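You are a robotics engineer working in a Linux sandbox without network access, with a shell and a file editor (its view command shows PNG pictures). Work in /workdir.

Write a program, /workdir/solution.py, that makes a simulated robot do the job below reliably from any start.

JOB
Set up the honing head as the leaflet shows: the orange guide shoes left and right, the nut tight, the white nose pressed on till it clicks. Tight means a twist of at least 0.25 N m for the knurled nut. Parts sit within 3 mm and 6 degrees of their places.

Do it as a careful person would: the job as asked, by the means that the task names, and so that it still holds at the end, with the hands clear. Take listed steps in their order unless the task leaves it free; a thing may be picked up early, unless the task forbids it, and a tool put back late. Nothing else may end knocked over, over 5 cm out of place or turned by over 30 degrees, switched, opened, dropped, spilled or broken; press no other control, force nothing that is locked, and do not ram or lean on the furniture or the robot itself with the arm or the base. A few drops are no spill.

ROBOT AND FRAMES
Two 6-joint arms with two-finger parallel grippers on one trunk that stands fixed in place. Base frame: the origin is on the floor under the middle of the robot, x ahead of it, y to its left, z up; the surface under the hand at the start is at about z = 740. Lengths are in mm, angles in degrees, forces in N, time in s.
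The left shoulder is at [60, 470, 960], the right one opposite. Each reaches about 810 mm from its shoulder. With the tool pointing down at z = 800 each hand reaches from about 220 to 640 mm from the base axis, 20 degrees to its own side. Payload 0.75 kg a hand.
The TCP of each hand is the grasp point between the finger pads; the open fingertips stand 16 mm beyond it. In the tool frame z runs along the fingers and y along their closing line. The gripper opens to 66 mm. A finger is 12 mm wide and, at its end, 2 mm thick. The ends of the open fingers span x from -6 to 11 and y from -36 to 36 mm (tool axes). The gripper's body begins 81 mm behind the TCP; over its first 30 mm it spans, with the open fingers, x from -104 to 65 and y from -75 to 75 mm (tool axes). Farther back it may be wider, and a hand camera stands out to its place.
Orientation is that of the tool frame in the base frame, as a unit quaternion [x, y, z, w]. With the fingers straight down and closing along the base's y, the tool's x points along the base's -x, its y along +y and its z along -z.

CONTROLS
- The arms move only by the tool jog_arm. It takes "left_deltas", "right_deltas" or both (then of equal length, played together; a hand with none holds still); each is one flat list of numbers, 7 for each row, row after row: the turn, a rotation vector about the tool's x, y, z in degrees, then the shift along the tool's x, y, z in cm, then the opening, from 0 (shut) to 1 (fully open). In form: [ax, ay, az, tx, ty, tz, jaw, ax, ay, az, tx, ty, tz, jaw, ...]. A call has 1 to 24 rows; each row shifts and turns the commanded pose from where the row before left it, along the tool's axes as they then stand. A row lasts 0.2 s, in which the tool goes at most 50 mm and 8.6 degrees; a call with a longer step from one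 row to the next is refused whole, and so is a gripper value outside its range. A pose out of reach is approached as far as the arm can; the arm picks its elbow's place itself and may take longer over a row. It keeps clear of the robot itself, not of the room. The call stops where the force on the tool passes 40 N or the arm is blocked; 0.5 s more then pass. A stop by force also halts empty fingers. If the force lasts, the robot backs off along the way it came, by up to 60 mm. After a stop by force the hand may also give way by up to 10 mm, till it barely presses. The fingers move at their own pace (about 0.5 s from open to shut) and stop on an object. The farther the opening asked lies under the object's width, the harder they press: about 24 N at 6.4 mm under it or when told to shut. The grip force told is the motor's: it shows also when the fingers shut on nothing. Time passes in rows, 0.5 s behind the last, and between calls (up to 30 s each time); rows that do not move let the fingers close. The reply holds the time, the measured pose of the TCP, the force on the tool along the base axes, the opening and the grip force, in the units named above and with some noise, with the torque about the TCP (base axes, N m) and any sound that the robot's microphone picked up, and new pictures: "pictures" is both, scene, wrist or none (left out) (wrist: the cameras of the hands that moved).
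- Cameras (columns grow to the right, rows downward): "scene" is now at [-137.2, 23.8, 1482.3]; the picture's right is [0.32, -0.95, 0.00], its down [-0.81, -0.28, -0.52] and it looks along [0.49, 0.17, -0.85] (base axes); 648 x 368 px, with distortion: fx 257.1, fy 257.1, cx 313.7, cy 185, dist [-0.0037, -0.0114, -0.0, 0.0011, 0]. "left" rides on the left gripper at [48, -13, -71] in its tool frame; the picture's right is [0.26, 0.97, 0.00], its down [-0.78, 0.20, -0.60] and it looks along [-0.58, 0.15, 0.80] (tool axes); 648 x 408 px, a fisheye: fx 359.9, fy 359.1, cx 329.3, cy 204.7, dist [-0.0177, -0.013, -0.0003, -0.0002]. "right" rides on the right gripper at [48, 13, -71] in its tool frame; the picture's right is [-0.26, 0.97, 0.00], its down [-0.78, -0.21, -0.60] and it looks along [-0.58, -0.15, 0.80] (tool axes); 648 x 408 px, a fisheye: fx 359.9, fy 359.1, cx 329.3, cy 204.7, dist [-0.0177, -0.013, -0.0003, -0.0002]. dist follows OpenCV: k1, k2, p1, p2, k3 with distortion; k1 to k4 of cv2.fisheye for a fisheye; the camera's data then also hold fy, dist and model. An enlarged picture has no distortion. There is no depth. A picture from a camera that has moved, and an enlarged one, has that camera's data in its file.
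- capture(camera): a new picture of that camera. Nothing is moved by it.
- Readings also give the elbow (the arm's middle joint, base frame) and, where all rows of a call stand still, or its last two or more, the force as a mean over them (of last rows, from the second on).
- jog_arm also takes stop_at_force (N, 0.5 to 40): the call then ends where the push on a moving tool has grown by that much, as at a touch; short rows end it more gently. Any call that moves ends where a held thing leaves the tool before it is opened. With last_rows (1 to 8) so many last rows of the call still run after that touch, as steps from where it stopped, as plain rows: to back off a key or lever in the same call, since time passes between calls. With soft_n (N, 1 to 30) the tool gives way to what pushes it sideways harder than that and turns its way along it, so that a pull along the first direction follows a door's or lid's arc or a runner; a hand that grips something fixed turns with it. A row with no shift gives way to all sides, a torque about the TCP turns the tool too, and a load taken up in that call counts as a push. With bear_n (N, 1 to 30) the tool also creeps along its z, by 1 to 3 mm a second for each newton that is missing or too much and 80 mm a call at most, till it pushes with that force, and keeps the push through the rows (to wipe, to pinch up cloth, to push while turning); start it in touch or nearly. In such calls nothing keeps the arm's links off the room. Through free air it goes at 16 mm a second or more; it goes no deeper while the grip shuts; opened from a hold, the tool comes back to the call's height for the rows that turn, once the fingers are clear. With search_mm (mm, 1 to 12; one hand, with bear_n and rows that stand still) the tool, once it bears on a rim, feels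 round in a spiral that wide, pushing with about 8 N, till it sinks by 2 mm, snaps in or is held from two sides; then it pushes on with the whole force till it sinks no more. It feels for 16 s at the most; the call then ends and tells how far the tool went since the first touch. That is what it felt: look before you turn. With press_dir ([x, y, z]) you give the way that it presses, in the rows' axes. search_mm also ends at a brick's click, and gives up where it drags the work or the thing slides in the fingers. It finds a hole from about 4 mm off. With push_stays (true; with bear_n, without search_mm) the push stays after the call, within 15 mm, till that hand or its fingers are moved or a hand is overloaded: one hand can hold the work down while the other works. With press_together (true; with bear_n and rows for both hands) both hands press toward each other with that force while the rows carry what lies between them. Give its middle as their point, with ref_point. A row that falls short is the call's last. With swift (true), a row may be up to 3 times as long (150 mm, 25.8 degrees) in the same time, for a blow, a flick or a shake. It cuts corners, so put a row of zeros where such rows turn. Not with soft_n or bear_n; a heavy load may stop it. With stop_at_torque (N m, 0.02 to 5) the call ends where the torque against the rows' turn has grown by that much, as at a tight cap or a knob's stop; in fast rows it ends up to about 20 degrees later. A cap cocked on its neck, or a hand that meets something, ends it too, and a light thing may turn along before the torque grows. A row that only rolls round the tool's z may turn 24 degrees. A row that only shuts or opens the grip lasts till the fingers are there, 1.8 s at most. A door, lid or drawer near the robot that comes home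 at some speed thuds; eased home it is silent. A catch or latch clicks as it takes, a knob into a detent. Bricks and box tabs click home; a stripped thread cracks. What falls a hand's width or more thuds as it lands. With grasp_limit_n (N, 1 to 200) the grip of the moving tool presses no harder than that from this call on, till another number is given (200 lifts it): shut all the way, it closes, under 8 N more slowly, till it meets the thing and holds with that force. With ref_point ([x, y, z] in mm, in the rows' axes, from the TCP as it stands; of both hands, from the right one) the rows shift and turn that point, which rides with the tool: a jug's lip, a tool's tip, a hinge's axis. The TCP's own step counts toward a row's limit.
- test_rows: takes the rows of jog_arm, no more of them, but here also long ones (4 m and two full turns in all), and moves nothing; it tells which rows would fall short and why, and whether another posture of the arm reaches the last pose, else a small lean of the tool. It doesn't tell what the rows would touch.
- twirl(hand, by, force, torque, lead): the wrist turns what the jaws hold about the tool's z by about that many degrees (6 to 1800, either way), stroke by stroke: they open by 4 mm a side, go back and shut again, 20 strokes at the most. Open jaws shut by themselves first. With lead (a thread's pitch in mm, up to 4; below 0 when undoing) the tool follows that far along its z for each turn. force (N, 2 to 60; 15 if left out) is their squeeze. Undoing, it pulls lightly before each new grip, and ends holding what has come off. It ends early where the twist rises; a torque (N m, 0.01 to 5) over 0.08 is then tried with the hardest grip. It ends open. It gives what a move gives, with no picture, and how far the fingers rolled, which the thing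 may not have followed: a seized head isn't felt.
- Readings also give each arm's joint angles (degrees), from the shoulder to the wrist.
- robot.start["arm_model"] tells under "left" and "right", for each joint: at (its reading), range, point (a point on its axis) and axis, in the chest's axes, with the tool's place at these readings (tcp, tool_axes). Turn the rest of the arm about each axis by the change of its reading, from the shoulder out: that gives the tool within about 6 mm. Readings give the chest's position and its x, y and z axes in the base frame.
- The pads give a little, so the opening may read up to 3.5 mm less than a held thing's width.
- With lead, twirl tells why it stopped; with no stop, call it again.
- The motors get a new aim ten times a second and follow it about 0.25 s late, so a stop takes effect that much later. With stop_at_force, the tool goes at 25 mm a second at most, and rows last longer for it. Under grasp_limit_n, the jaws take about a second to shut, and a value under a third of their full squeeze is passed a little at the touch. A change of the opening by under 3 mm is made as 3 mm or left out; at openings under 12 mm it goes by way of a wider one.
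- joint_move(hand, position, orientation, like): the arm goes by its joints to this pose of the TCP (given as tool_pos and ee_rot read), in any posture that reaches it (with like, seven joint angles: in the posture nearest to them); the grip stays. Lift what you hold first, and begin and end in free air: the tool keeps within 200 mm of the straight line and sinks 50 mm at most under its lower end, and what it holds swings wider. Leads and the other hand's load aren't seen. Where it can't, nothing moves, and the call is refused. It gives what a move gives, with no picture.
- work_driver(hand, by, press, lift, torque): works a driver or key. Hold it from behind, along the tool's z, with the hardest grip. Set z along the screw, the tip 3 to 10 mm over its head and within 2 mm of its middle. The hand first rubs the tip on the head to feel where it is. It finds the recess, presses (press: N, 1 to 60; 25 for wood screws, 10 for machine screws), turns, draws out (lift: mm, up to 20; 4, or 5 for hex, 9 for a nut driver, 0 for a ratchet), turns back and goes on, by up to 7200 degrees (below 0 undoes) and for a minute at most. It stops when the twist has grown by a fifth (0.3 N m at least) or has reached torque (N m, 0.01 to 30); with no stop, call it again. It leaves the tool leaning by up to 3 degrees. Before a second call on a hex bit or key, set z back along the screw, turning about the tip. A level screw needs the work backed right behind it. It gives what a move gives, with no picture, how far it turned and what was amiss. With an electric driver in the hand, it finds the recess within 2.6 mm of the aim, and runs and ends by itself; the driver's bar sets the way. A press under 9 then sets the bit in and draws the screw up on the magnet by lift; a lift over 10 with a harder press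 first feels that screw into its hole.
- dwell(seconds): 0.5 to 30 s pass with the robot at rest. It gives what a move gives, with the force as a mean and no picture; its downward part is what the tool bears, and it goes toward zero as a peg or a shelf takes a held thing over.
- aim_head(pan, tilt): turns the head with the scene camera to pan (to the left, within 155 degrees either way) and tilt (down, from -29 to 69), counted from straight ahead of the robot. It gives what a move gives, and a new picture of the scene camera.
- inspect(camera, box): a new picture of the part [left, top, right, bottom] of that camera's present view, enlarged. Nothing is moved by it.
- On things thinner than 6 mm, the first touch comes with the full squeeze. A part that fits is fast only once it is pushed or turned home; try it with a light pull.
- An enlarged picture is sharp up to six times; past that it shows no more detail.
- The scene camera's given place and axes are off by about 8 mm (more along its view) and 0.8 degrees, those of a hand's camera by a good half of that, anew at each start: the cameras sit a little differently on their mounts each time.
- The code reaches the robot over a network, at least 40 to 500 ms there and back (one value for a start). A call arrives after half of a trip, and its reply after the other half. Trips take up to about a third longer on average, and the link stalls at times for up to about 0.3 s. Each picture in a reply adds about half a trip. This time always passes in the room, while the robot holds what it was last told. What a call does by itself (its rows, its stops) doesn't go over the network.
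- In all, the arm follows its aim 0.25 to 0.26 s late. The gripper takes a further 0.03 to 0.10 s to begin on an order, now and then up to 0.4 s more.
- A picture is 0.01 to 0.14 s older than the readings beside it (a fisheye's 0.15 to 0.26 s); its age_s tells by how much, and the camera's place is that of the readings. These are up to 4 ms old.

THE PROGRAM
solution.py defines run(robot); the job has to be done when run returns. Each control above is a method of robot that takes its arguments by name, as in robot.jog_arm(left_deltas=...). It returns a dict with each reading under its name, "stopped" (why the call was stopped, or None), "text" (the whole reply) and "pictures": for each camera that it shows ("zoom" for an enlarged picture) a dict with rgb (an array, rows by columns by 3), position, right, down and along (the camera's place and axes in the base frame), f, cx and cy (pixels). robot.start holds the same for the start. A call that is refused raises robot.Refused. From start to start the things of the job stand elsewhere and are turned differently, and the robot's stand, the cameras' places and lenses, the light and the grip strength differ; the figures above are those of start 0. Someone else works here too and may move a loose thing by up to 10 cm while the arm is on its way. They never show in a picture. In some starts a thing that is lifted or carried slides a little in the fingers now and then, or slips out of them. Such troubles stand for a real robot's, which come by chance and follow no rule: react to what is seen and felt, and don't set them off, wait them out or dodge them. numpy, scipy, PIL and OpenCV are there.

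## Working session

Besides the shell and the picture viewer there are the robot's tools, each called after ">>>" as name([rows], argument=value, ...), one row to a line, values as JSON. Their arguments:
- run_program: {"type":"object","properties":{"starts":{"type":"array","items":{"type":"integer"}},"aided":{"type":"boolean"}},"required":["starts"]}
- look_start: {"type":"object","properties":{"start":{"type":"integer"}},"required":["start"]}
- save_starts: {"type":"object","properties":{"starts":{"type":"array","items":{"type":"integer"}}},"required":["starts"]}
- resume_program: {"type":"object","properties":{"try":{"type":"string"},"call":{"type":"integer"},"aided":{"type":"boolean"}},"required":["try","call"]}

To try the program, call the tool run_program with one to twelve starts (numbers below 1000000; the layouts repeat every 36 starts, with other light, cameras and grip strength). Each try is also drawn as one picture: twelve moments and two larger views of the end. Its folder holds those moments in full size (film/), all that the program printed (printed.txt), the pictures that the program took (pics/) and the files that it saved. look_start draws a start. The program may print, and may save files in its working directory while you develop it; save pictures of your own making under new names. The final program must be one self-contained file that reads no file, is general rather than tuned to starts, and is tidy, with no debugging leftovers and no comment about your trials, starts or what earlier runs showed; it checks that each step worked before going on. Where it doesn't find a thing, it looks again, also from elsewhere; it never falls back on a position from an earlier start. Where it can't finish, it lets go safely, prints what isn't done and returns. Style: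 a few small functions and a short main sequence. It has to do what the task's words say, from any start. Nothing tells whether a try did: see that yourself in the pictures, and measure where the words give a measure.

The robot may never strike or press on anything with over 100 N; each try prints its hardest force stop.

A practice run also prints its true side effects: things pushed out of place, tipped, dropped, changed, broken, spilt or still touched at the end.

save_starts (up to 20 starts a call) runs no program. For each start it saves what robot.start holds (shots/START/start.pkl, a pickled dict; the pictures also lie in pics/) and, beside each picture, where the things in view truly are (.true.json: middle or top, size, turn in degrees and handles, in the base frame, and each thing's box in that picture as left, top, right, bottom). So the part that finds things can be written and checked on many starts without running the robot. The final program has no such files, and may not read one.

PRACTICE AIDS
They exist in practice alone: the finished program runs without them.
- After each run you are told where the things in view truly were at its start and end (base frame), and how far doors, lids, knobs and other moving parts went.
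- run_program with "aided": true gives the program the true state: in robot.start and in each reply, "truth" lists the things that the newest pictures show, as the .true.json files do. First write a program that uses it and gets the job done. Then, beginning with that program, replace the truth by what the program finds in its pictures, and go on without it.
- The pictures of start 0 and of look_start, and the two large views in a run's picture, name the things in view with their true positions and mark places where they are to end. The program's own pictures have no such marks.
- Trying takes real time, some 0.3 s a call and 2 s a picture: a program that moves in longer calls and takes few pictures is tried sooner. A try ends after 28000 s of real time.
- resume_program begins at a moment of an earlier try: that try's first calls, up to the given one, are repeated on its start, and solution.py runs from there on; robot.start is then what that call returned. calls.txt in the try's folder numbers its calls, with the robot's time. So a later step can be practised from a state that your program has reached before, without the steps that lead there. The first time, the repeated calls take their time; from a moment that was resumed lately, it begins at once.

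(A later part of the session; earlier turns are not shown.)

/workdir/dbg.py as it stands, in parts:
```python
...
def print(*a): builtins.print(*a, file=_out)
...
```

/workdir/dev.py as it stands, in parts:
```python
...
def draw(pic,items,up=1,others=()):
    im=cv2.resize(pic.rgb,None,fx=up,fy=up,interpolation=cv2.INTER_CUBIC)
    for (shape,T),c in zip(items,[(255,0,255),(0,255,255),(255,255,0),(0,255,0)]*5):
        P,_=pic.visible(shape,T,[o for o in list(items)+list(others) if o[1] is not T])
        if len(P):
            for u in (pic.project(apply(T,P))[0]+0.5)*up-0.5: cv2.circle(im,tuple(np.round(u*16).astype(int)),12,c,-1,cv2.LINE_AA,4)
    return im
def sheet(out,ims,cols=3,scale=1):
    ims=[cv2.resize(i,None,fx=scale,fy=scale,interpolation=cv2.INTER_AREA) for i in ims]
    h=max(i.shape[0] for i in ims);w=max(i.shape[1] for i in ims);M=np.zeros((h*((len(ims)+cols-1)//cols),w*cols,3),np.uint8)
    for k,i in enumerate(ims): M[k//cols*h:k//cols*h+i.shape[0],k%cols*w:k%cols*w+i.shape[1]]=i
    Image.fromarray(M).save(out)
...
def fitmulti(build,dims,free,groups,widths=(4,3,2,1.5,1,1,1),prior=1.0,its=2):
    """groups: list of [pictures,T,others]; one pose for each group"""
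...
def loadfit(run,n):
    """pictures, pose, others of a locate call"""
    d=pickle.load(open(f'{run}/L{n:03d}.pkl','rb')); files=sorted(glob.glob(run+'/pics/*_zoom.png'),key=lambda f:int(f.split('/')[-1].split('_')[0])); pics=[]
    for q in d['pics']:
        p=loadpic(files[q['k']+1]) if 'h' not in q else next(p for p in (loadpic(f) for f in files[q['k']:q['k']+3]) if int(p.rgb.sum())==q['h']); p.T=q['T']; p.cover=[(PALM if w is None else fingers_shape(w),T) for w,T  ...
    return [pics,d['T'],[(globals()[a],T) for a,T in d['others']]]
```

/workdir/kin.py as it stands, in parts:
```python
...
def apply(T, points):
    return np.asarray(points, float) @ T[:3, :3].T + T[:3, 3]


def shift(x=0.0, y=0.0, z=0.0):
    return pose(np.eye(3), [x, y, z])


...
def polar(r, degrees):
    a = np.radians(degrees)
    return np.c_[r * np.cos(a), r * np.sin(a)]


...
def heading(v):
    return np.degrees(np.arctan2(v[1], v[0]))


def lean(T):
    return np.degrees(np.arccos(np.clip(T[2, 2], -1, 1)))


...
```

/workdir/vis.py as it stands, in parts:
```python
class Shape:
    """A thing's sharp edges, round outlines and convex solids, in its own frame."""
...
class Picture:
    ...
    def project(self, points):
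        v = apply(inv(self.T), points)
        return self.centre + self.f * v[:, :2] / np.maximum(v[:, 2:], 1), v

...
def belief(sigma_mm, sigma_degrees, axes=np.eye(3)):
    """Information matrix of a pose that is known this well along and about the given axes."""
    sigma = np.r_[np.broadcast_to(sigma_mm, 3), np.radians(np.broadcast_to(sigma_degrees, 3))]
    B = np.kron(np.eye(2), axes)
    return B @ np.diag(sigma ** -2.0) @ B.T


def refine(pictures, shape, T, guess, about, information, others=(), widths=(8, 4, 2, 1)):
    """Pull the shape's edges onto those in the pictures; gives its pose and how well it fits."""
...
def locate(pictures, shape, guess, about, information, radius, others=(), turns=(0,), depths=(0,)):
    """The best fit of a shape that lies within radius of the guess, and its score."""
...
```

```bash
cd /workdir; cat runs/023_start3/log.txt | cut -c1-330; echo; cat runs/023_start5/log.txt | cut -c1-330 | head -30
```

```text
  lower l False calls 7 #9 miss [ -4.26   0.82 -40.96] [0.4 0.1 1. ] push 7.27
[-4.92  0.87 -9.  ] [0. 0. 0.] [547.22 418.98 741.35] [ 6.75 -5.2  13.28] [-0.6  -1.55 -0.27] [-10.2, -0.1, 17.0] [-0.07, 0.28, -0.06] None
[-4.92  0.87 -9.  ] [0. 0. 0.] [548.66 418.55 741.74] [12.77 -6.46 22.58] [-0.71 -2.75 -0.25] [-14.3, 0.9, 26.7] [0.0, 0.31, -0.05] None
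[-4.92  0.87 -9.  ] [0. 0. 0.] [549.86 418.61 742.55] [18.5  -7.23 32.28] [-0.8  -4.17 -0.43] [-18.5, 1.0, 34.5] [0.05, 0.28, -0.05] None
[-4.92  0.87 -9.  ] [0. 0. 0.] [550.92 421.48 743.5 ] [24.32 -5.2  42.18] [-0.91 -4.78 -0.44] [0.0, 0.7, 0.6] [-0.03, -0.05, -0.05] stopped in row 2 (left hand): the force on the tool passed its limit at 45 N (the readings are from after the stop); the commanded pose is now the measured one
[-4.92  0.87 -9.  ] [0. 0. 0.] [553.28 422.05 744.  ] [31.25 -5.57 51.58] [-0.63 -6.04 -0.55] [-4.0, 1.7, 10.8] [0.11, 0.11, 0.04] None
[-4.92  0.87 -9.  ] [0. 0. 0.] [554.2  422.55 744.32] [36.77 -5.84 60.78] [-0.93 -7.24 -0.71] [-12.5, 1.0, 23.9] [0.1, 0.29, 0.05] None
[ 4.92 -0.87  0.  ] [0. 0. 0.] [554.1  422.44 743.88] [31.85 -5.07 60.38] [-0.98 -6.86 -0.74] [-24.6, 3.4, 28.4] [0.03, 0.27, -0.02] None
[ 4.92 -0.87  0.  ] [0. 0. 0.] [555.01 422.19 744.46] [27.92 -4.4  60.98] [-1.15 -6.57 -0.79] [0.3, -0.1, 1.6] [0.12, 0.04, 0.02] stopped in row 3 (left hand): the force on the tool passed its limit at 41 N (the readings are from after the stop); the commanded pose is now the measured one
[-4.92  0.87 -0.  ] [0. 0. 0.] [553.44 422.13 744.61] [31.15 -5.27 61.08] [-1.43 -7.   -0.49] [6.7, -0.9, -2.4] [0.0, -0.03, 0.05] None
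[-4.92  0.87 -0.  ] [0. 0. 0.] [549.61 422.42 744.73] [32.17 -5.84 61.18] [-1.42 -7.26 -0.71] [7.0, -2.0, -0.9] [0.0, -0.01, 0.03] None
[-4.92  0.87 -0.  ] [0. 0. 0.] [546.17 422.3  744.96] [33.59 -6.81 61.38] [-1.43 -7.51 -0.83] [8.0, -1.6, 0.1] [0.01, 0.0, 0.03] None
[-4.92  0.87 -0.  ] [0. 0. 0.] [541.6  422.86 745.07] [33.92 -7.07 61.48] [-1.59 -7.6  -0.75] [8.1, -2.2, -1.0] [0.0, -0.05, 0.04] None
[ 4.92 -0.87  0.  ] [0. 0. 0.] [541.   422.78 744.84] [28.49 -6.31 61.28] [-1.47 -7.28 -0.98] [0.7, -1.3, 1.8] [-0.08, -0.14, -0.07] None
[ 4.92 -0.87  0.  ] [0. 0. 0.] [541.85 423.58 744.87] [24.57 -4.74 61.38] [-1.14 -6.72 -0.91] [-9.2, 0.4, 6.4] [-0.07, 0.02, -0.07] None
[ 0.87  4.92 -0.  ] [0. 0. 0.] [543.55 424.34 744.48] [25.4  -8.86 60.98] [-1.14 -6.75 -1.39] [-8.5, -1.4, 6.9] [0.1, 0.06, 0.06] None
[ 0.87  4.92 -0.  ] [0. 0. 0.] [545.22 431.78 744.76] [26.23 -6.39 61.28] [-1.1  -6.62 -1.02] [-4.8, -1.2, 4.0] [0.02, 0.02, 0.04] None
[-0.87 -4.92  0.  ] [0. 0. 0.] [546.08 432.78 744.88] [27.9  -0.46 61.38] [-1.33 -6.76 -0.23] [-1.6, 1.1, 3.0] [-0.09, -0.02, 0.0] None
[-0.87 -4.92  0.  ] [0. 0. 0.] [546.53 426.1  745.3 ] [29.17 -2.24 61.78] [-1.22 -6.93 -0.32] [1.2, 0.9, 1.4] [-0.1, -0.01, 0.0] None
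[-0.87 -4.92  0.  ] [0. 0. 0.] [546.69 421.49 745.52] [30.14 -1.91 61.98] [-1.29 -7.14 -0.2 ] [3.2, 1.2, -0.5] [-0.1, -0.04, -0.04] None
[-0.87 -4.92  0.  ] [0. 0. 0.] [545.79 417.29 745.02] [30.11 -1.19 61.48] [-1.29 -7.14 -0.2 ] [2.8, 0.7, 0.7] [-0.03, -0.02, 0.04] None
[ 0.87  4.92 -0.  ] [0. 0. 0.] [545.22 417.06 744.9 ] [28.74 -6.31 61.38] [-1.16 -6.97 -1.03] [-1.1, -0.2, 0.5] [-0.07, -0.03, -0.02] None
[ 0.87  4.92 -0.  ] [0. 0. 0.] [544.47 417.4  744.69] [ 27.17 -10.84  61.18] [-1.24 -6.84 -1.53] [0.6, -1.9, -0.9] [0.02, 0.0, -0.01] None
[0. 0. 0.] [ 1.97 -0.35  0.  ] [545.76 418.56 744.47] [ 28.37 -10.14  60.98] [-1.68 -6.76 -1.24] [-1.7, -0.9, 4.8] [-0.09, 0.11, -0.02] None
[0. 0. 0.] [ 1.97 -0.35  0.  ] [546.73 419.9  744.96] [29.27 -9.34 61.48] [-1.85 -6.58 -0.99] [2.0, -1.7, 2.3] [-0.2, -0.09, -0.04] None
[0. 0. 0.] [-1.97  0.35 -0.  ] [546.84 421.82 745.48] [29.37 -7.14 61.98] [-0.88 -6.99 -0.77] [0.3, -1.1, -0.6] [0.12, 0.05, 0.03] None
[0. 0. 0.] [-1.97  0.35 -0.  ] [544.73 422.75 745.46] [27.47 -5.64 61.98] [-0.9  -6.62 -0.84] [-1.6, -0.8, 2.0] [0.09, 0.01, 0.02] None
[0. 0. 0.] [-1.97  0.35 -0.  ] [543.74 421.95 745.9 ] [26.57 -5.84 62.38] [-0.98 -6.75 -1.04] [-3.2, -0.6, 2.8] [0.11, 0.03, 0.03] None
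[0. 0. 0.] [-1.97  0.35 -0.  ] [542.13 421.87 744.84] [25.07 -5.44 61.28] [-0.76 -6.72 -0.95] [-5.5, -0.7, 3.9] [0.12, -0.02, 0.01] None
[0. 0. 0.] [ 1.97 -0.35  0.  ] [543.52 422.59 744.42] [26.37 -5.04 60.88] [-1.67 -6.62 -0.64] [-4.4, 0.8, 6.5] [-0.04, 0.06, -0.05] None
[0. 0. 0.] [ 1.97 -0.35  0.  ] [545.05 423.98 744.77] [27.77 -4.34 61.28] [-1.28 -6.66 -0.34] [-2.0, 0.4, 4.4] [-0.06, 0.12, -0.02] None
[0. 0. 0.] [ 0.35  1.97 -0.  ] [544.42 424.58 744.1 ] [27.67 -3.84 60.78] [-1.26 -6.74 -0.44] [1.9, -0.2, 0.4] [-0.07, 0.01, -0.02] None
[0. 0. 0.] [ 0.35  1.97 -0.  ] [542.5  424.5  742.62] [26.37 -4.04 59.48] [-1.14 -6.51 -0.77] [-3.1, 0.2, 2.3] [-0.04, 0.02, -0.05] None
[0. 0. 0.] [-0.35 -1.97  0.  ] [547.1  423.7  745.22] [30.27 -4.74 61.88] [-1.15 -7.02 -0.64] [2.4, -1.3, 0.6] [0.11, 0.04, 0.04] None
[0. 0. 0.] [-0.35 -1.97  0.  ] [548.   423.24 746.08] [30.67 -5.14 62.58] [-1.03 -6.85 -0.52] [1.6, -0.6, 1.6] [0.05, 0.01, 0.06] None
[0. 0. 0.] [-0.35 -1.97  0.  ] [548.89 422.46 747.8 ] [30.97 -5.84 64.08] [-0.96 -7.04 -0.51] [1.7, -0.7, 1.4] [0.07, 0.07, 0.07] None
[0. 0. 0.] [-0.35 -1.97  0.  ] [550.06 421.82 747.85] [31.57 -6.34 63.88] [-1.14 -7.19 -0.45] [2.6, -0.5, 2.4] [0.04, 0.12, 0.04] None
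[0. 0. 0.] [ 0.35  1.97 -0.  ] [546.69 420.15 745.63] [28.77 -7.94 61.88] [-1.57 -7.08 -0.92] [-0.1, -1.6, 2.0] [-0.07, -0.09, -0.06] None
[0. 0. 0.] [ 0.35  1.97 -0.  ] [545.84 419.63 744.61] [28.47 -8.64 61.08] [-1.32 -7.05 -0.94] [-0.6, -1.2, 1.4] [-0.16, -0.1, -0.11] None
[0. 0. 0.] [0. 0. 2.] [547.06 421.27 744.8 ] [29.67 -7.14 61.28] [-1.26 -6.94 -0.78] [1.7, -0.8, 1.4] [-0.05, 0.01, -0.02] None
[0. 0. 0.] [0. 0. 2.] [547.77 423.25 744.9 ] [30.37 -5.24 61.38] [-1.46 -6.82 -0.59] [4.0, -0.9, 0.2] [-0.06, -0.05, -0.03] None
[0. 0. 0.] [ 0.  0. -2.] [546.87 422.71 744.7 ] [29.47 -5.74 61.18] [-1.15 -6.96 -0.75] [0.5, -0.9, 1.0] [0.08, -0.05, 0.02] None
[0. 0. 0.] [ 0.  0. -2.] [545.46 421.61 744.67] [28.17 -6.74 61.18] [-1.01 -6.74 -0.99] [-0.7, -1.0, 0.4] [0.0, -0.04, -0.02] None
[0. 0. 0.] [ 0.  0. -2.] [544.75 422.17 744.67] [27.47 -6.14 61.18] [-0.79 -6.88 -0.82] [-2.9, -0.5, 2.4] [0.07, 0.02, 0.05] None
[0. 0. 0.] [ 0.  0. -2.] [542.99 421.29 744.44] [25.87 -6.84 60.98] [-1.02 -6.49 -0.83] [-2.7, -0.6, 2.9] [0.03, -0.03, -0.01] None
[0. 0. 0.] [0. 0. 2.] [545.87 424.86 745.29] [28.57 -3.34 61.78] [-1.28 -6.9  -0.36] [1.2, 1.1, 0.5] [-0.1, -0.03, -0.03] None
[0. 0. 0.] [0. 0. 2.] [546.48 426.28 744.98] [29.17 -2.04 61.48] [-1.3  -6.77 -0.34] [0.8, 0.6, 0.8] [-0.04, -0.02, -0.08] None
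[ 4.92 -0.87  9.  ] [0. 0. 0.] [543.16 425.87 743.97] [21.25 -1.67 51.58] [-0.98 -5.61 -0.31] [0.6, 1.4, -3.4] [-0.04, 0.01, -0.05] None
[ 4.92 -0.87  9.  ] [0. 0. 0.] [545.46 425.55 751.64] [18.72 -1.1  50.28] [-0.97 -5.28 -0.57] [-0.1, 1.0, -3.6] [0.12, 0.03, 0.04] None
[ 4.92 -0.87  9.  ] [0. 0. 0.] [550.48 424.38 760.86] [18.8  -1.33 50.48] [-1.24 -5.34 -0.51] [-0.5, 1.0, -3.4] [-0.07, -0.01, -0.08] None
[ 4.92 -0.87  9.  ] [0. 0. 0.] [554.05 423.92 770.54] [17.47 -0.96 51.18] [-1.1  -5.22 -0.47] [-0.5, 0.5, -4.0] [0.12, 0.01, 0.02] None
[ 4.92 -0.87  9.  ] [0. 0. 0.] [557.79 423.71 780.85] [16.25 -0.3  52.48] [-1.13 -5.36 -0.48] [0.3, 0.2, -4.3] [0.09, -0.06, 0.0] None
[ 4.92 -0.87  9.  ] [0. 0. 0.] [561.65 423.62 788.94] [15.23  0.47 51.58] [-1.1  -5.22 -0.47] [-0.9, 0.6, -3.8] [0.03, -0.07, 0.01] None
[ 4.92 -0.87  9.  ] [0. 0. 0.] [565.45 422.62 798.04] [14.1   0.34 51.68] [-1.1  -5.22 -0.47] [0.0, 0.1, -3.8] [0.1, -0.07, 0.02] None
[ 4.92 -0.87  9.  ] [0. 0. 0.] [568.95 421.82 807.64] [12.68  0.41 52.28] [-1.13 -5.22 -0.36] [-0.8, 1.2, -4.6] [0.04, -0.07, 0.0] None
  lower l True calls 12 #75 miss [-0.03 -0.53  0.22] [0.1 2.  0.4] push -0.45
[572.61 424.11 744.08] t: 110.9
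left_tool_pos: [566.8, 425.9, 759.7]
left_ee_rot: [0.178, 0.927, -0.048, 0.327]
left_wrist_force: [-23.3, 1.7, 30.0]
left_mean force: [-17.77, 1.13, 22.71]
left_moment: [0.13, 0.46, 0.09]
left_grip_width: 0.7
left_grasp_force: 2.5
left_joint angles: [0.4, 36.2, 0.0, 110.6, 107.7, 12.2, -125.5]
left_elbow: [284.8, 468.1, 1167.1]
right_tool_pos: [319.6, -150.8, 1034.7]
right_ee_rot: [-0.003, 1.0, -0.007, -0.007]
right_wrist_force: [-0.4, -0.2, 0.4]
right_mean force: [0.02, -0.01, -0.12]
right_moment: [0.01, 0.03, -0.01]
right_grip_width: 66.0
right_grasp_force: 0.2
right_joint angles: [50.8, 11.0, 0.0, 80.7, 0.1, 89.4, 50.5]
right_elbow: [133.1, -380.0, 1243.1]
left joints allow a turn about the tool's z of: [50.0, -300.0]
chest position: [-0.9, -0.3, 959.7]
chest axes: [[1.0, 0.0, 0.001], [0.0, 1.0, 0.0004], [-0.001, -0.0004, 1.0]]
head pan, tilt: [10.8, 37.1]
stops so far: 2, the hardest at 45 N
[572.67 424.08 744.07] t: 112.5
left_tool_pos: [566.9, 425.9, 759.7]
left_ee_rot: [0.178, 0.927, -0.049, 0.326]
left_wrist_force: [-23.6, 2.0, 30.0]
left_mean force: [-23.07, 1.79, 29.94]
left_moment: [0.12, 0.42, 0.08]
left_grip_width: 0.7
left_grasp_force: 2.9
left_joint angles: [0.4, 36.2, 0.0, 110.6, 107.7, 12.2, -125.6]
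left_elbow: [284.8, 468.1, 1167.1]
right_tool_pos: [319.6, -150.8, 1034.7]
right_ee_rot: [-0.003, 1.0, -0.007, -0.007]
right_wrist_force: [-0.8, 0.6, 0.5]
right_mean force: [-0.24, -0.05, 0.0]
right_moment: [0.02, -0.01, 0.0]
right_grip_width: 66.0
right_grasp_force: 0.0
right_joint angles: [50.8, 11.0, 0.0, 80.7, 0.1, 89.4, 50.5]
right_elbow: [133.1, -380.0, 1243.1]
chest position: [-0.9, -0.3, 959.7]
chest axes: [[1.0, 0.0, 0.001], [0.0, 1.0, 0.0004], [-0.001, -0.0004, 1.0]]
head pan, tilt: [10.8, 37.1]
stops so far: 2, the hardest at 45 N
[573.86 424.67 745.39] t: 117.8
left_tool_pos: [567.3, 426.6, 760.7]
left_ee_rot: [0.175, 0.919, -0.048, 0.35]
left_wrist_force: [-7.0, 0.2, 30.7]
left_mean force: [-7.16, 0.44, 27.04]
left_moment: [0.09, 0.18, -0.02]
left_grip_width: 0.2
left_grasp_force: 1.5
left_joint angles: [0.2, 36.3, 0.0, 112.2, 124.3, 14.6, -142.2]
left_elbow: [285.0, 469.0, 1166.9]
right_tool_pos: [319.6, -150.8, 1034.7]
right_ee_rot: [-0.003, 1.0, -0.007, -0.007]
right_wrist_force: [0.3, 0.0, 0.1]
right_mean force: [-0.08, 0.05, 0.0]
right_moment: [0.0, -0.04, -0.02]
right_grip_width: 66.0
right_grasp_force: 0.1
right_joint angles: [50.8, 11.0, 0.0, 80.7, 0.1, 89.4, 50.5]
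right_elbow: [133.1, -380.0, 1243.1]
left joints allow a turn about the tool's z of: [30.0, -320.0]
chest position: [-0.6, -0.3, 959.7]
chest axes: [[1.0, 0.0, 0.0007], [0.0, 1.0, 0.0004], [-0.0007, -0.0004, 1.0]]
head pan, tilt: [10.8, 37.1]
stops so far: 2, the hardest at 45 N
[573.85 424.64 745.4 ] t: 119.4
left_tool_pos: [567.3, 426.6, 760.7]
left_ee_rot: [0.174, 0.919, -0.049, 0.35]
left_wrist_force: [-7.4, 2.2, 31.5]
left_mean force: [-6.83, 0.81, 31.48]
left_moment: [0.15, 0.16, 0.01]
left_grip_width: 0.2
left_grasp_force: 0.9
left_joint angles: [0.2, 36.3, 0.0, 112.2, 124.4, 14.7, -142.2]
left_elbow: [285.0, 469.0, 1166.9]
right_tool_pos: [319.6, -150.8, 1034.7]
right_ee_rot: [-0.003, 1.0, -0.007, -0.007]
right_wrist_force: [-0.1, 0.1, -0.5]
right_mean force: [0.23, -0.12, 0.21]
right_moment: [-0.01, 0.02, 0.0]
right_grip_width: 66.0
right_grasp_force: 0.0
right_joint angles: [50.8, 11.0, 0.0, 80.7, 0.1, 89.4, 50.5]
right_elbow: [133.1, -380.0, 1243.1]
chest position: [-0.6, -0.4, 959.7]
chest axes: [[1.0, 0.0, 0.0007], [0.0, 1.0, 0.0004], [-0.0007, -0.0004, 1.0]]
head pan, tilt: [10.8, 37.1]
stops so far: 2, the hardest at 45 N

  lower l False calls 6 #8 miss [ -0.2    1.08 -44.54] [ 0.3 -0.1  0.7] push 7.91
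[-4.92  0.87 -9.  ] [0. 0. 0.] [540.31 419.96 743.93] [ 9.83 -1.69 17.93] [-0.84 -2.33 -0.28] [-11.9, 2.7, 21.3] [-0.2, 0.45, -0.18] None
[-4.92  0.87 -9.  ] [0. 0. 0.] [539.81 420.91 743.  ] [13.95 -1.56 25.93] [-1.05 -3.36 -0.16] [-20.1, 3.1, 33.7] [-0.27, 0.54, -0.26] None
[-4.92  0.87 -9.  ] [0. 0. 0.] [540.48 423.91 744.25] [19.38  0.57 36.13] [-1.16 -3.93  0.31] [0.6, 1.4, 1.7] [-0.02, 0.0, 0.03] stopped in row 2 (left hand): the force on the tool passed its limit at 50 N (the readings are from after the stop); the commanded pose is now the measured one
[-4.92  0.87 -9.  ] [0. 0. 0.] [541.33 423.13 743.21] [24.9  -1.1  44.03] [-1.03 -4.8   0.15] [-2.7, 0.6, 9.0] [-0.04, 0.09, -0.05] None
[-4.92  0.87 -9.  ] [0. 0. 0.] [540.89 423.92 742.18] [29.13 -1.17 51.93] [-1.09 -5.75  0.18] [-11.7, 2.7, 20.3] [0.01, 0.25, -0.07] None
[-4.92  0.87 -9.  ] [0. 0. 0.] [540.13 424.31 741.16] [33.05 -1.64 59.83] [-1.11 -6.63  0.08] [-18.9, 3.0, 30.5] [-0.06, 0.35, -0.11] None
[ 4.92 -0.87  0.  ] [0. 0. 0.] [540.35 423.92 742.34] [28.43 -1.07 61.03] [-1.37 -6.36 -0.13] [-5.3, 0.5, 4.2] [0.06, 0.1, -0.05] stopped in row 3 (left hand): the force on the tool passed its limit at 40 N (the readings are from after the stop); the commanded pose is now the measured one
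[ 4.92 -0.87  0.  ] [0. 0. 0.] [543.13 425.38 743.86] [26.2   1.2  62.53] [-1.33 -6.56  0.5 ] [-4.9, 0.4, 4.4] [-0.08, -0.01, -0.02] None
[-4.92  0.87 -0.  ] [0. 0. 0.] [543.43 425.79 743.79] [31.33  0.73 62.43] [-1.23 -6.94  0.31] [3.5, -0.1, 0.9] [0.08, 0.03, 0.07] None
[-4.92  0.87 -0.  ] [0. 0. 0.] [540.67 425.69 742.3 ] [33.45 -0.24 60.93] [-1.28 -7.08  0.41] [8.0, 0.1, -1.2] [0.11, 0.02, 0.08] None
[-4.92  0.87 -0.  ] [0. 0. 0.] [535.85 425.12 741.7 ] [33.57 -1.6  60.33] [-1.44 -7.05  0.13] [8.3, -1.0, -3.6] [0.12, 0.29, 0.04] None
[-4.92  0.87 -0.  ] [0. 0. 0.] [531.09 424.61 741.72] [33.7  -2.97 60.33] [-1.44 -7.19  0.01] [9.1, -0.8, -1.4] [0.05, 0.02, 0.11] None
[ 4.92 -0.87  0.  ] [0. 0. 0.] [530.91 424.59 741.89] [28.67 -2.1  60.53] [-1.45 -6.93 -0.23] [-2.6, -0.8, 0.6] [-0.06, -0.12, -0.03] None
[ 4.92 -0.87  0.  ] [0. 0. 0.] [531.4  424.68 741.95] [24.35 -1.24 60.63] [-1.17 -6.51 -0.07] [-11.0, 1.0, 6.4] [-0.05, 0.07, -0.09] None
[ 0.87  4.92 -0.  ] [0. 0. 0.] [532.7  428.42 742.35] [24.78 -2.46 61.03] [-0.98 -6.54 -0.37] [-6.7, -0.7, 3.6] [0.13, 0.01, 0.03] None
[ 0.87  4.92 -0.  ] [0. 0. 0.] [533.7  432.32 743.05] [24.91 -3.48 61.73] [-0.98 -6.54 -0.37] [-6.0, -0.5, 3.5] [0.08, 0.04, 0.06] None
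[-0.87 -4.92  0.  ] [0. 0. 0.] [534.33 432.58 743.26] [26.38  1.74 61.93] [-1.25 -6.6   0.16] [-3.7, 1.3, 3.8] [-0.03, -0.02, -0.11] None
[-0.87 -4.92  0.  ] [0. 0. 0.] [534.76 426.87 743.27] [27.65  0.96 61.93] [-1.33 -6.7   0.38] [-1.9, 0.6, 3.2] [-0.06, 0.04, -0.02] None
[-0.87 -4.92  0.  ] [0. 0. 0.] [535.53 423.19 743.69] [29.22  2.19 62.33] [-1.28 -6.93  0.53] [-1.1, 1.0, 2.5] [-0.12, -0.06, 0.0] None
[-0.87 -4.92  0.  ] [0. 0. 0.] [535.2  417.5  743.58] [29.79  1.41 62.23] [-1.26 -6.83  0.52] [-0.4, 1.2, 2.4] [-0.08, -0.06, -0.04] None
[ 0.87  4.92 -0.  ] [0. 0. 0.] [534.67 418.2  743.07] [28.42 -2.81 61.73] [-1.03 -6.79 -0.38] [-3.4, -0.9, 2.8] [0.08, 0.01, 0.02] None
[ 0.87  4.92 -0.  ] [0. 0. 0.] [534.64 423.24 742.96] [27.55 -2.74 61.63] [-0.92 -6.66 -0.22] [-4.3, -0.8, 2.3] [0.12, 0.01, 0.02] None
[0. 0. 0.] [ 1.97 -0.35  0.  ] [535.71 428.04 742.54] [28.55  1.66 61.23] [-1.68 -6.51  0.45] [-2.4, 2.0, 3.0] [-0.1, 0.01, -0.05] None
[0. 0. 0.] [ 1.97 -0.35  0.  ] [538.32 429.15 742.78] [30.95  2.16 61.43] [-1.58 -6.93  0.63] [1.1, 1.1, 1.0] [-0.13, -0.03, -0.03] None
[0. 0. 0.] [-1.97  0.35 -0.  ] [536.36 424.33 742.66] [29.15 -2.14 61.33] [-1.3  -6.72  0.19] [-2.9, -0.4, 4.7] [0.08, 0.08, 0.07] None
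[0. 0. 0.] [-1.97  0.35 -0.  ] [535.51 423.83 742.68] [28.35 -2.14 61.33] [-0.99 -6.91 -0.12] [-4.0, -1.3, 2.0] [0.13, 0.0, 0.01] None
[0. 0. 0.] [-1.97  0.35 -0.  ] [534.58 423.51 743.1 ] [27.55 -1.94 61.73] [-0.84 -6.81 -0.13] [-3.8, 0.6, 2.5] [0.09, -0.01, 0.07] None
[0. 0. 0.] [-1.97  0.35 -0.  ] [533.25 421.97 742.83] [26.45 -2.84 61.43] [-1.06 -6.44 -0.38] [-6.8, -0.7, 2.6] [0.11, -0.02, 0.07] None
[0. 0. 0.] [ 1.97 -0.35  0.  ] [535.66 426.68 742.61] [28.65  1.36 61.23] [-1.39 -6.71  0.2 ] [-0.7, 0.0, 2.2] [-0.1, -0.02, 0.01] None
```

```bash
cd /workdir; cat > m20.py <<'E'
exec(open('dev.py').read())
R='runs/022_start3'
ims=[]
for n in (3,4,5,11,16):
    pics,T,o=loadfit(R,n)
    for p in pics:
        c=p.project(apply(T,[[0,0,23]]))[0][0]; d=p.project(apply(T,[[0,0,23]]))[1][0,2]; h=int(32*p.f/d)
        im=np.pad(p.rgb,((300,300),(300,300),(0,0)))[int(c[1])+300-h:int(c[1])+300+h,int(c[0])+300-h:int(c[0])+300+h]
        ims.append(cv2.resize(im,(480,480),interpolation=cv2.INTER_CUBIC))
sheet('v/a.png',ims,4)
E
python3 m20.py
```

```text
(no output)
```

View /workdir/v/a.png

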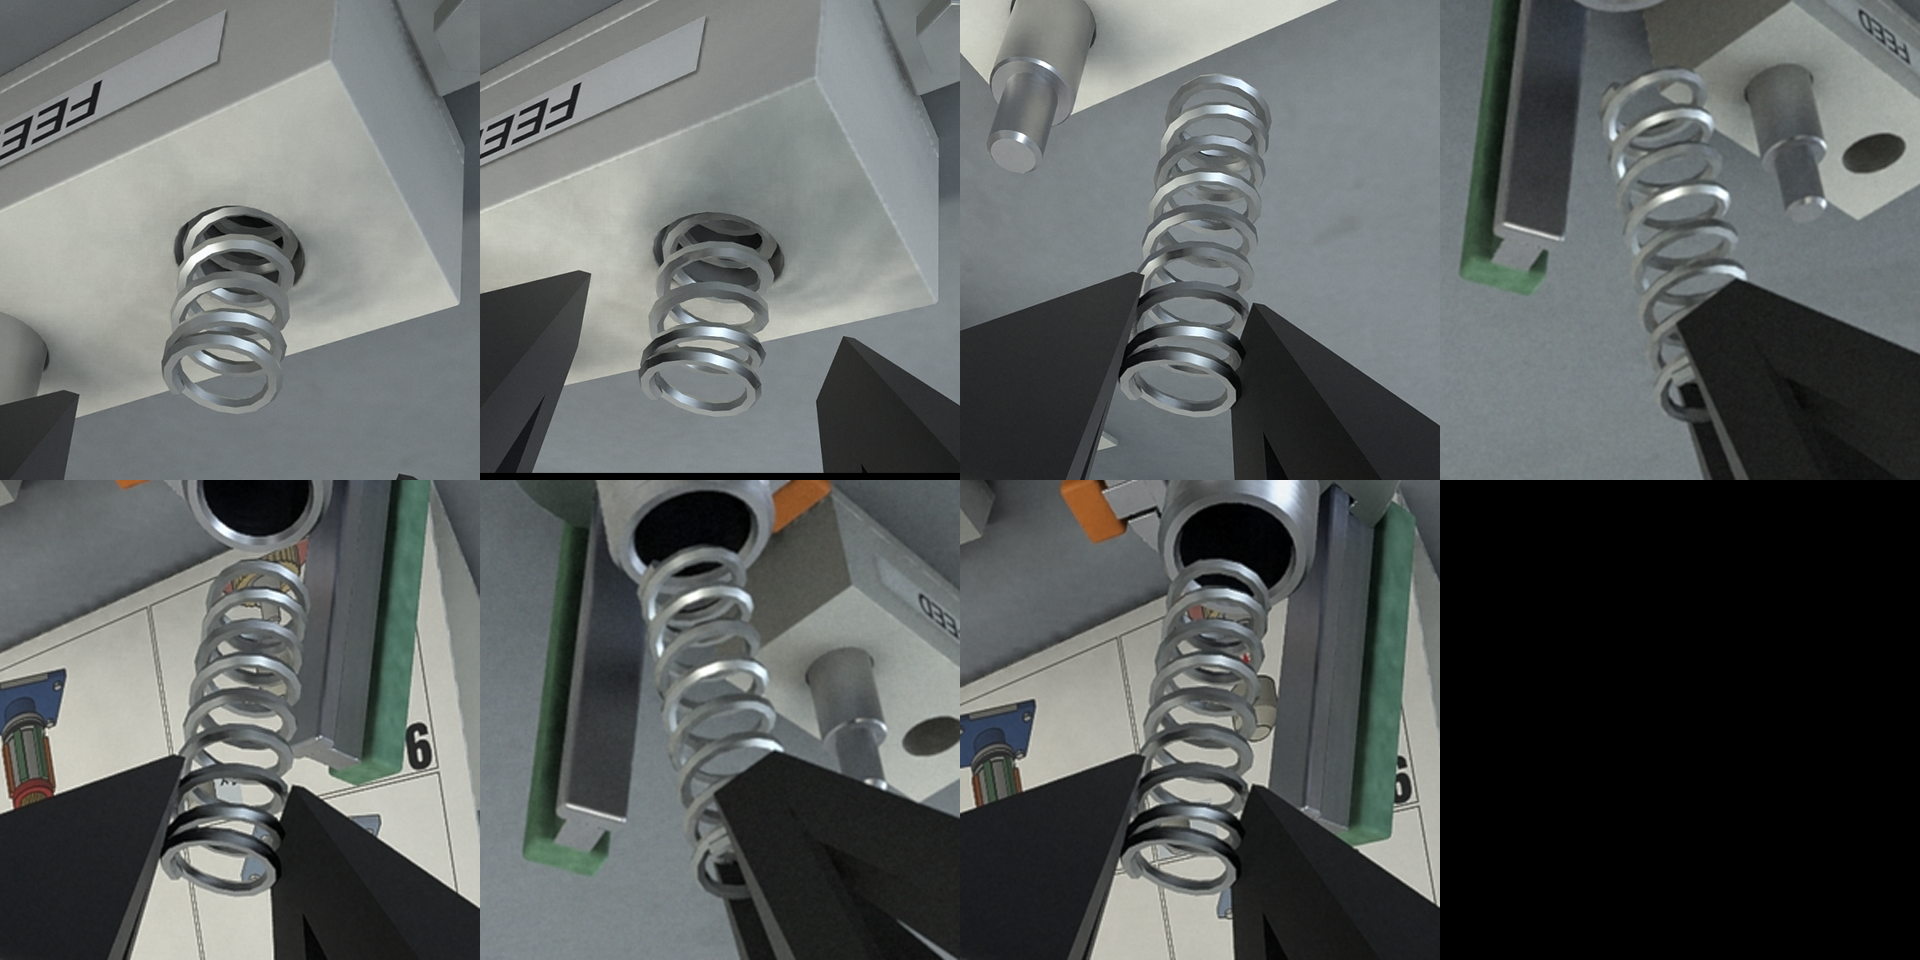

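```bash
cd /workdir && cat > m21.py <<'E'
exec(open('dev.py').read())
R='runs/022_start3'
def spring(r,w,N,e,z0,z1,H,ph):
    s=Shape(); u=np.linspace(0,1,300); a=u*N
    z=np.interp(a,[0,e,N-e,N],[z0,z1,H-z1,H-z0])
    s.wires.append((np.c_[polar(r,360*(a-N)+ph*30),z],w,0)); return s
G0=[loadfit(R,n) for n in (3,4,5,11,16)]
res=[]
for N in (8,8.5,9,9.5):
  for e in (0.6,1.0):
    for ph in range(12):
        S=spring(6.6,.9,N,e,.9,.9+1.8*e,46,ph); sc=[]
        for pics,T,o in (G0[2],G0[4]):
            sc.append(max(refine(pics,S,shift(z=dz)@T,T,T[:3,3],belief(3,[2,2,.5]),o,(4,2,1))[1] for dz in (-1.5,1.5)))
        res.append((np.mean(sc),N,e,ph))
res.sort(reverse=True); print(np.array(res[:10]))
_,N,e,ph=res[0]
d=dict(r=6.6,w=.9,N=N,e=e,z0=.9,z1=.9+1.8*e,H=46,ph=ph); S=spring(**d)
G=[[p,locate(p,S,T,apply(T,S.middle),belief(3,[2,2,.5]),3,o)[0],o] for p,T,o in G0]
d=fitmulti(spring,d,['r','w','N','e','z1','H'],G,widths=(2,1.5,1,1),prior=.3); S=spring(**d)
ims=[]
for pics,T,o in G:
    print(T[:3,3],heading(T[:,0]),lean(T),[(refine([p],S,T,T,T[:3,3],belief(5,2),o,(2,1,1))[0][:3,3]-T[:3,3]) for p in pics if len(pics)>1])
    for p in pics:
        c=2*p.project(apply(T,[[0,0,23]]))[0][0]; dd=p.project(apply(T,[[0,0,23]]))[1][0,2]; h=int(2*32*p.f/dd)
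        im=np.pad(draw(p,[(S,T)],2,o),((600,600),(600,600),(0,0)))[int(c[1])+600-h:int(c[1])+600+h,int(c[0])+600-h:int(c[0])+600+h]
        ims.append(cv2.resize(im,(480,480),interpolation=cv2.INTER_CUBIC))
sheet('v/a.png',ims,4)
E
time python3 m21.py
```

```text
[[ 0.63  8.5   0.6   5.  ]
 [ 0.62  8.5   0.6   7.  ]
 [ 0.62  9.    1.    8.  ]
 [ 0.61  8.5   0.6   4.  ]
 [ 0.61  9.    1.    6.  ]
 [ 0.61  9.    1.    7.  ]
 [ 0.61  8.5   0.6   8.  ]
 [ 0.61  9.    1.    0.  ]
 [ 0.61  9.    1.    1.  ]
 [ 0.61  9.    1.   10.  ]]
{'r': 6.41, 'w': 0.95, 'N': 8.41, 'e': 0.46, 'z0': 0.9, 'z1': 0.88, 'H': 45.45, 'ph': 5.0} [0.64 0.62 0.64 0.64 0.74 0.67 0.74]
[617.34 252.67 748.55] 20.81113056177676 0.5009953063162903 []
[617.05 252.56 747.43] -12.170918613120445 0.3573653022861923 []
[616.29 252.86 821.24] 13.839146937731897 0.30146318553076124 []
[545.94  40.47 894.81] 26.629971219057982 0.4303528220766368 [array([-0.5 , -0.81,  0.58]), array([ 0.12,  0.  , -0.1 ])]
[543.74  36.68 881.69] 23.731021528845183 0.23677217263895134 [array([0.1 , 0.01, 0.06]), array([ 0.02, -0.11, -0.18])]
real	0m19.326s
user	0m19.405s
sys	0m0.128s
```

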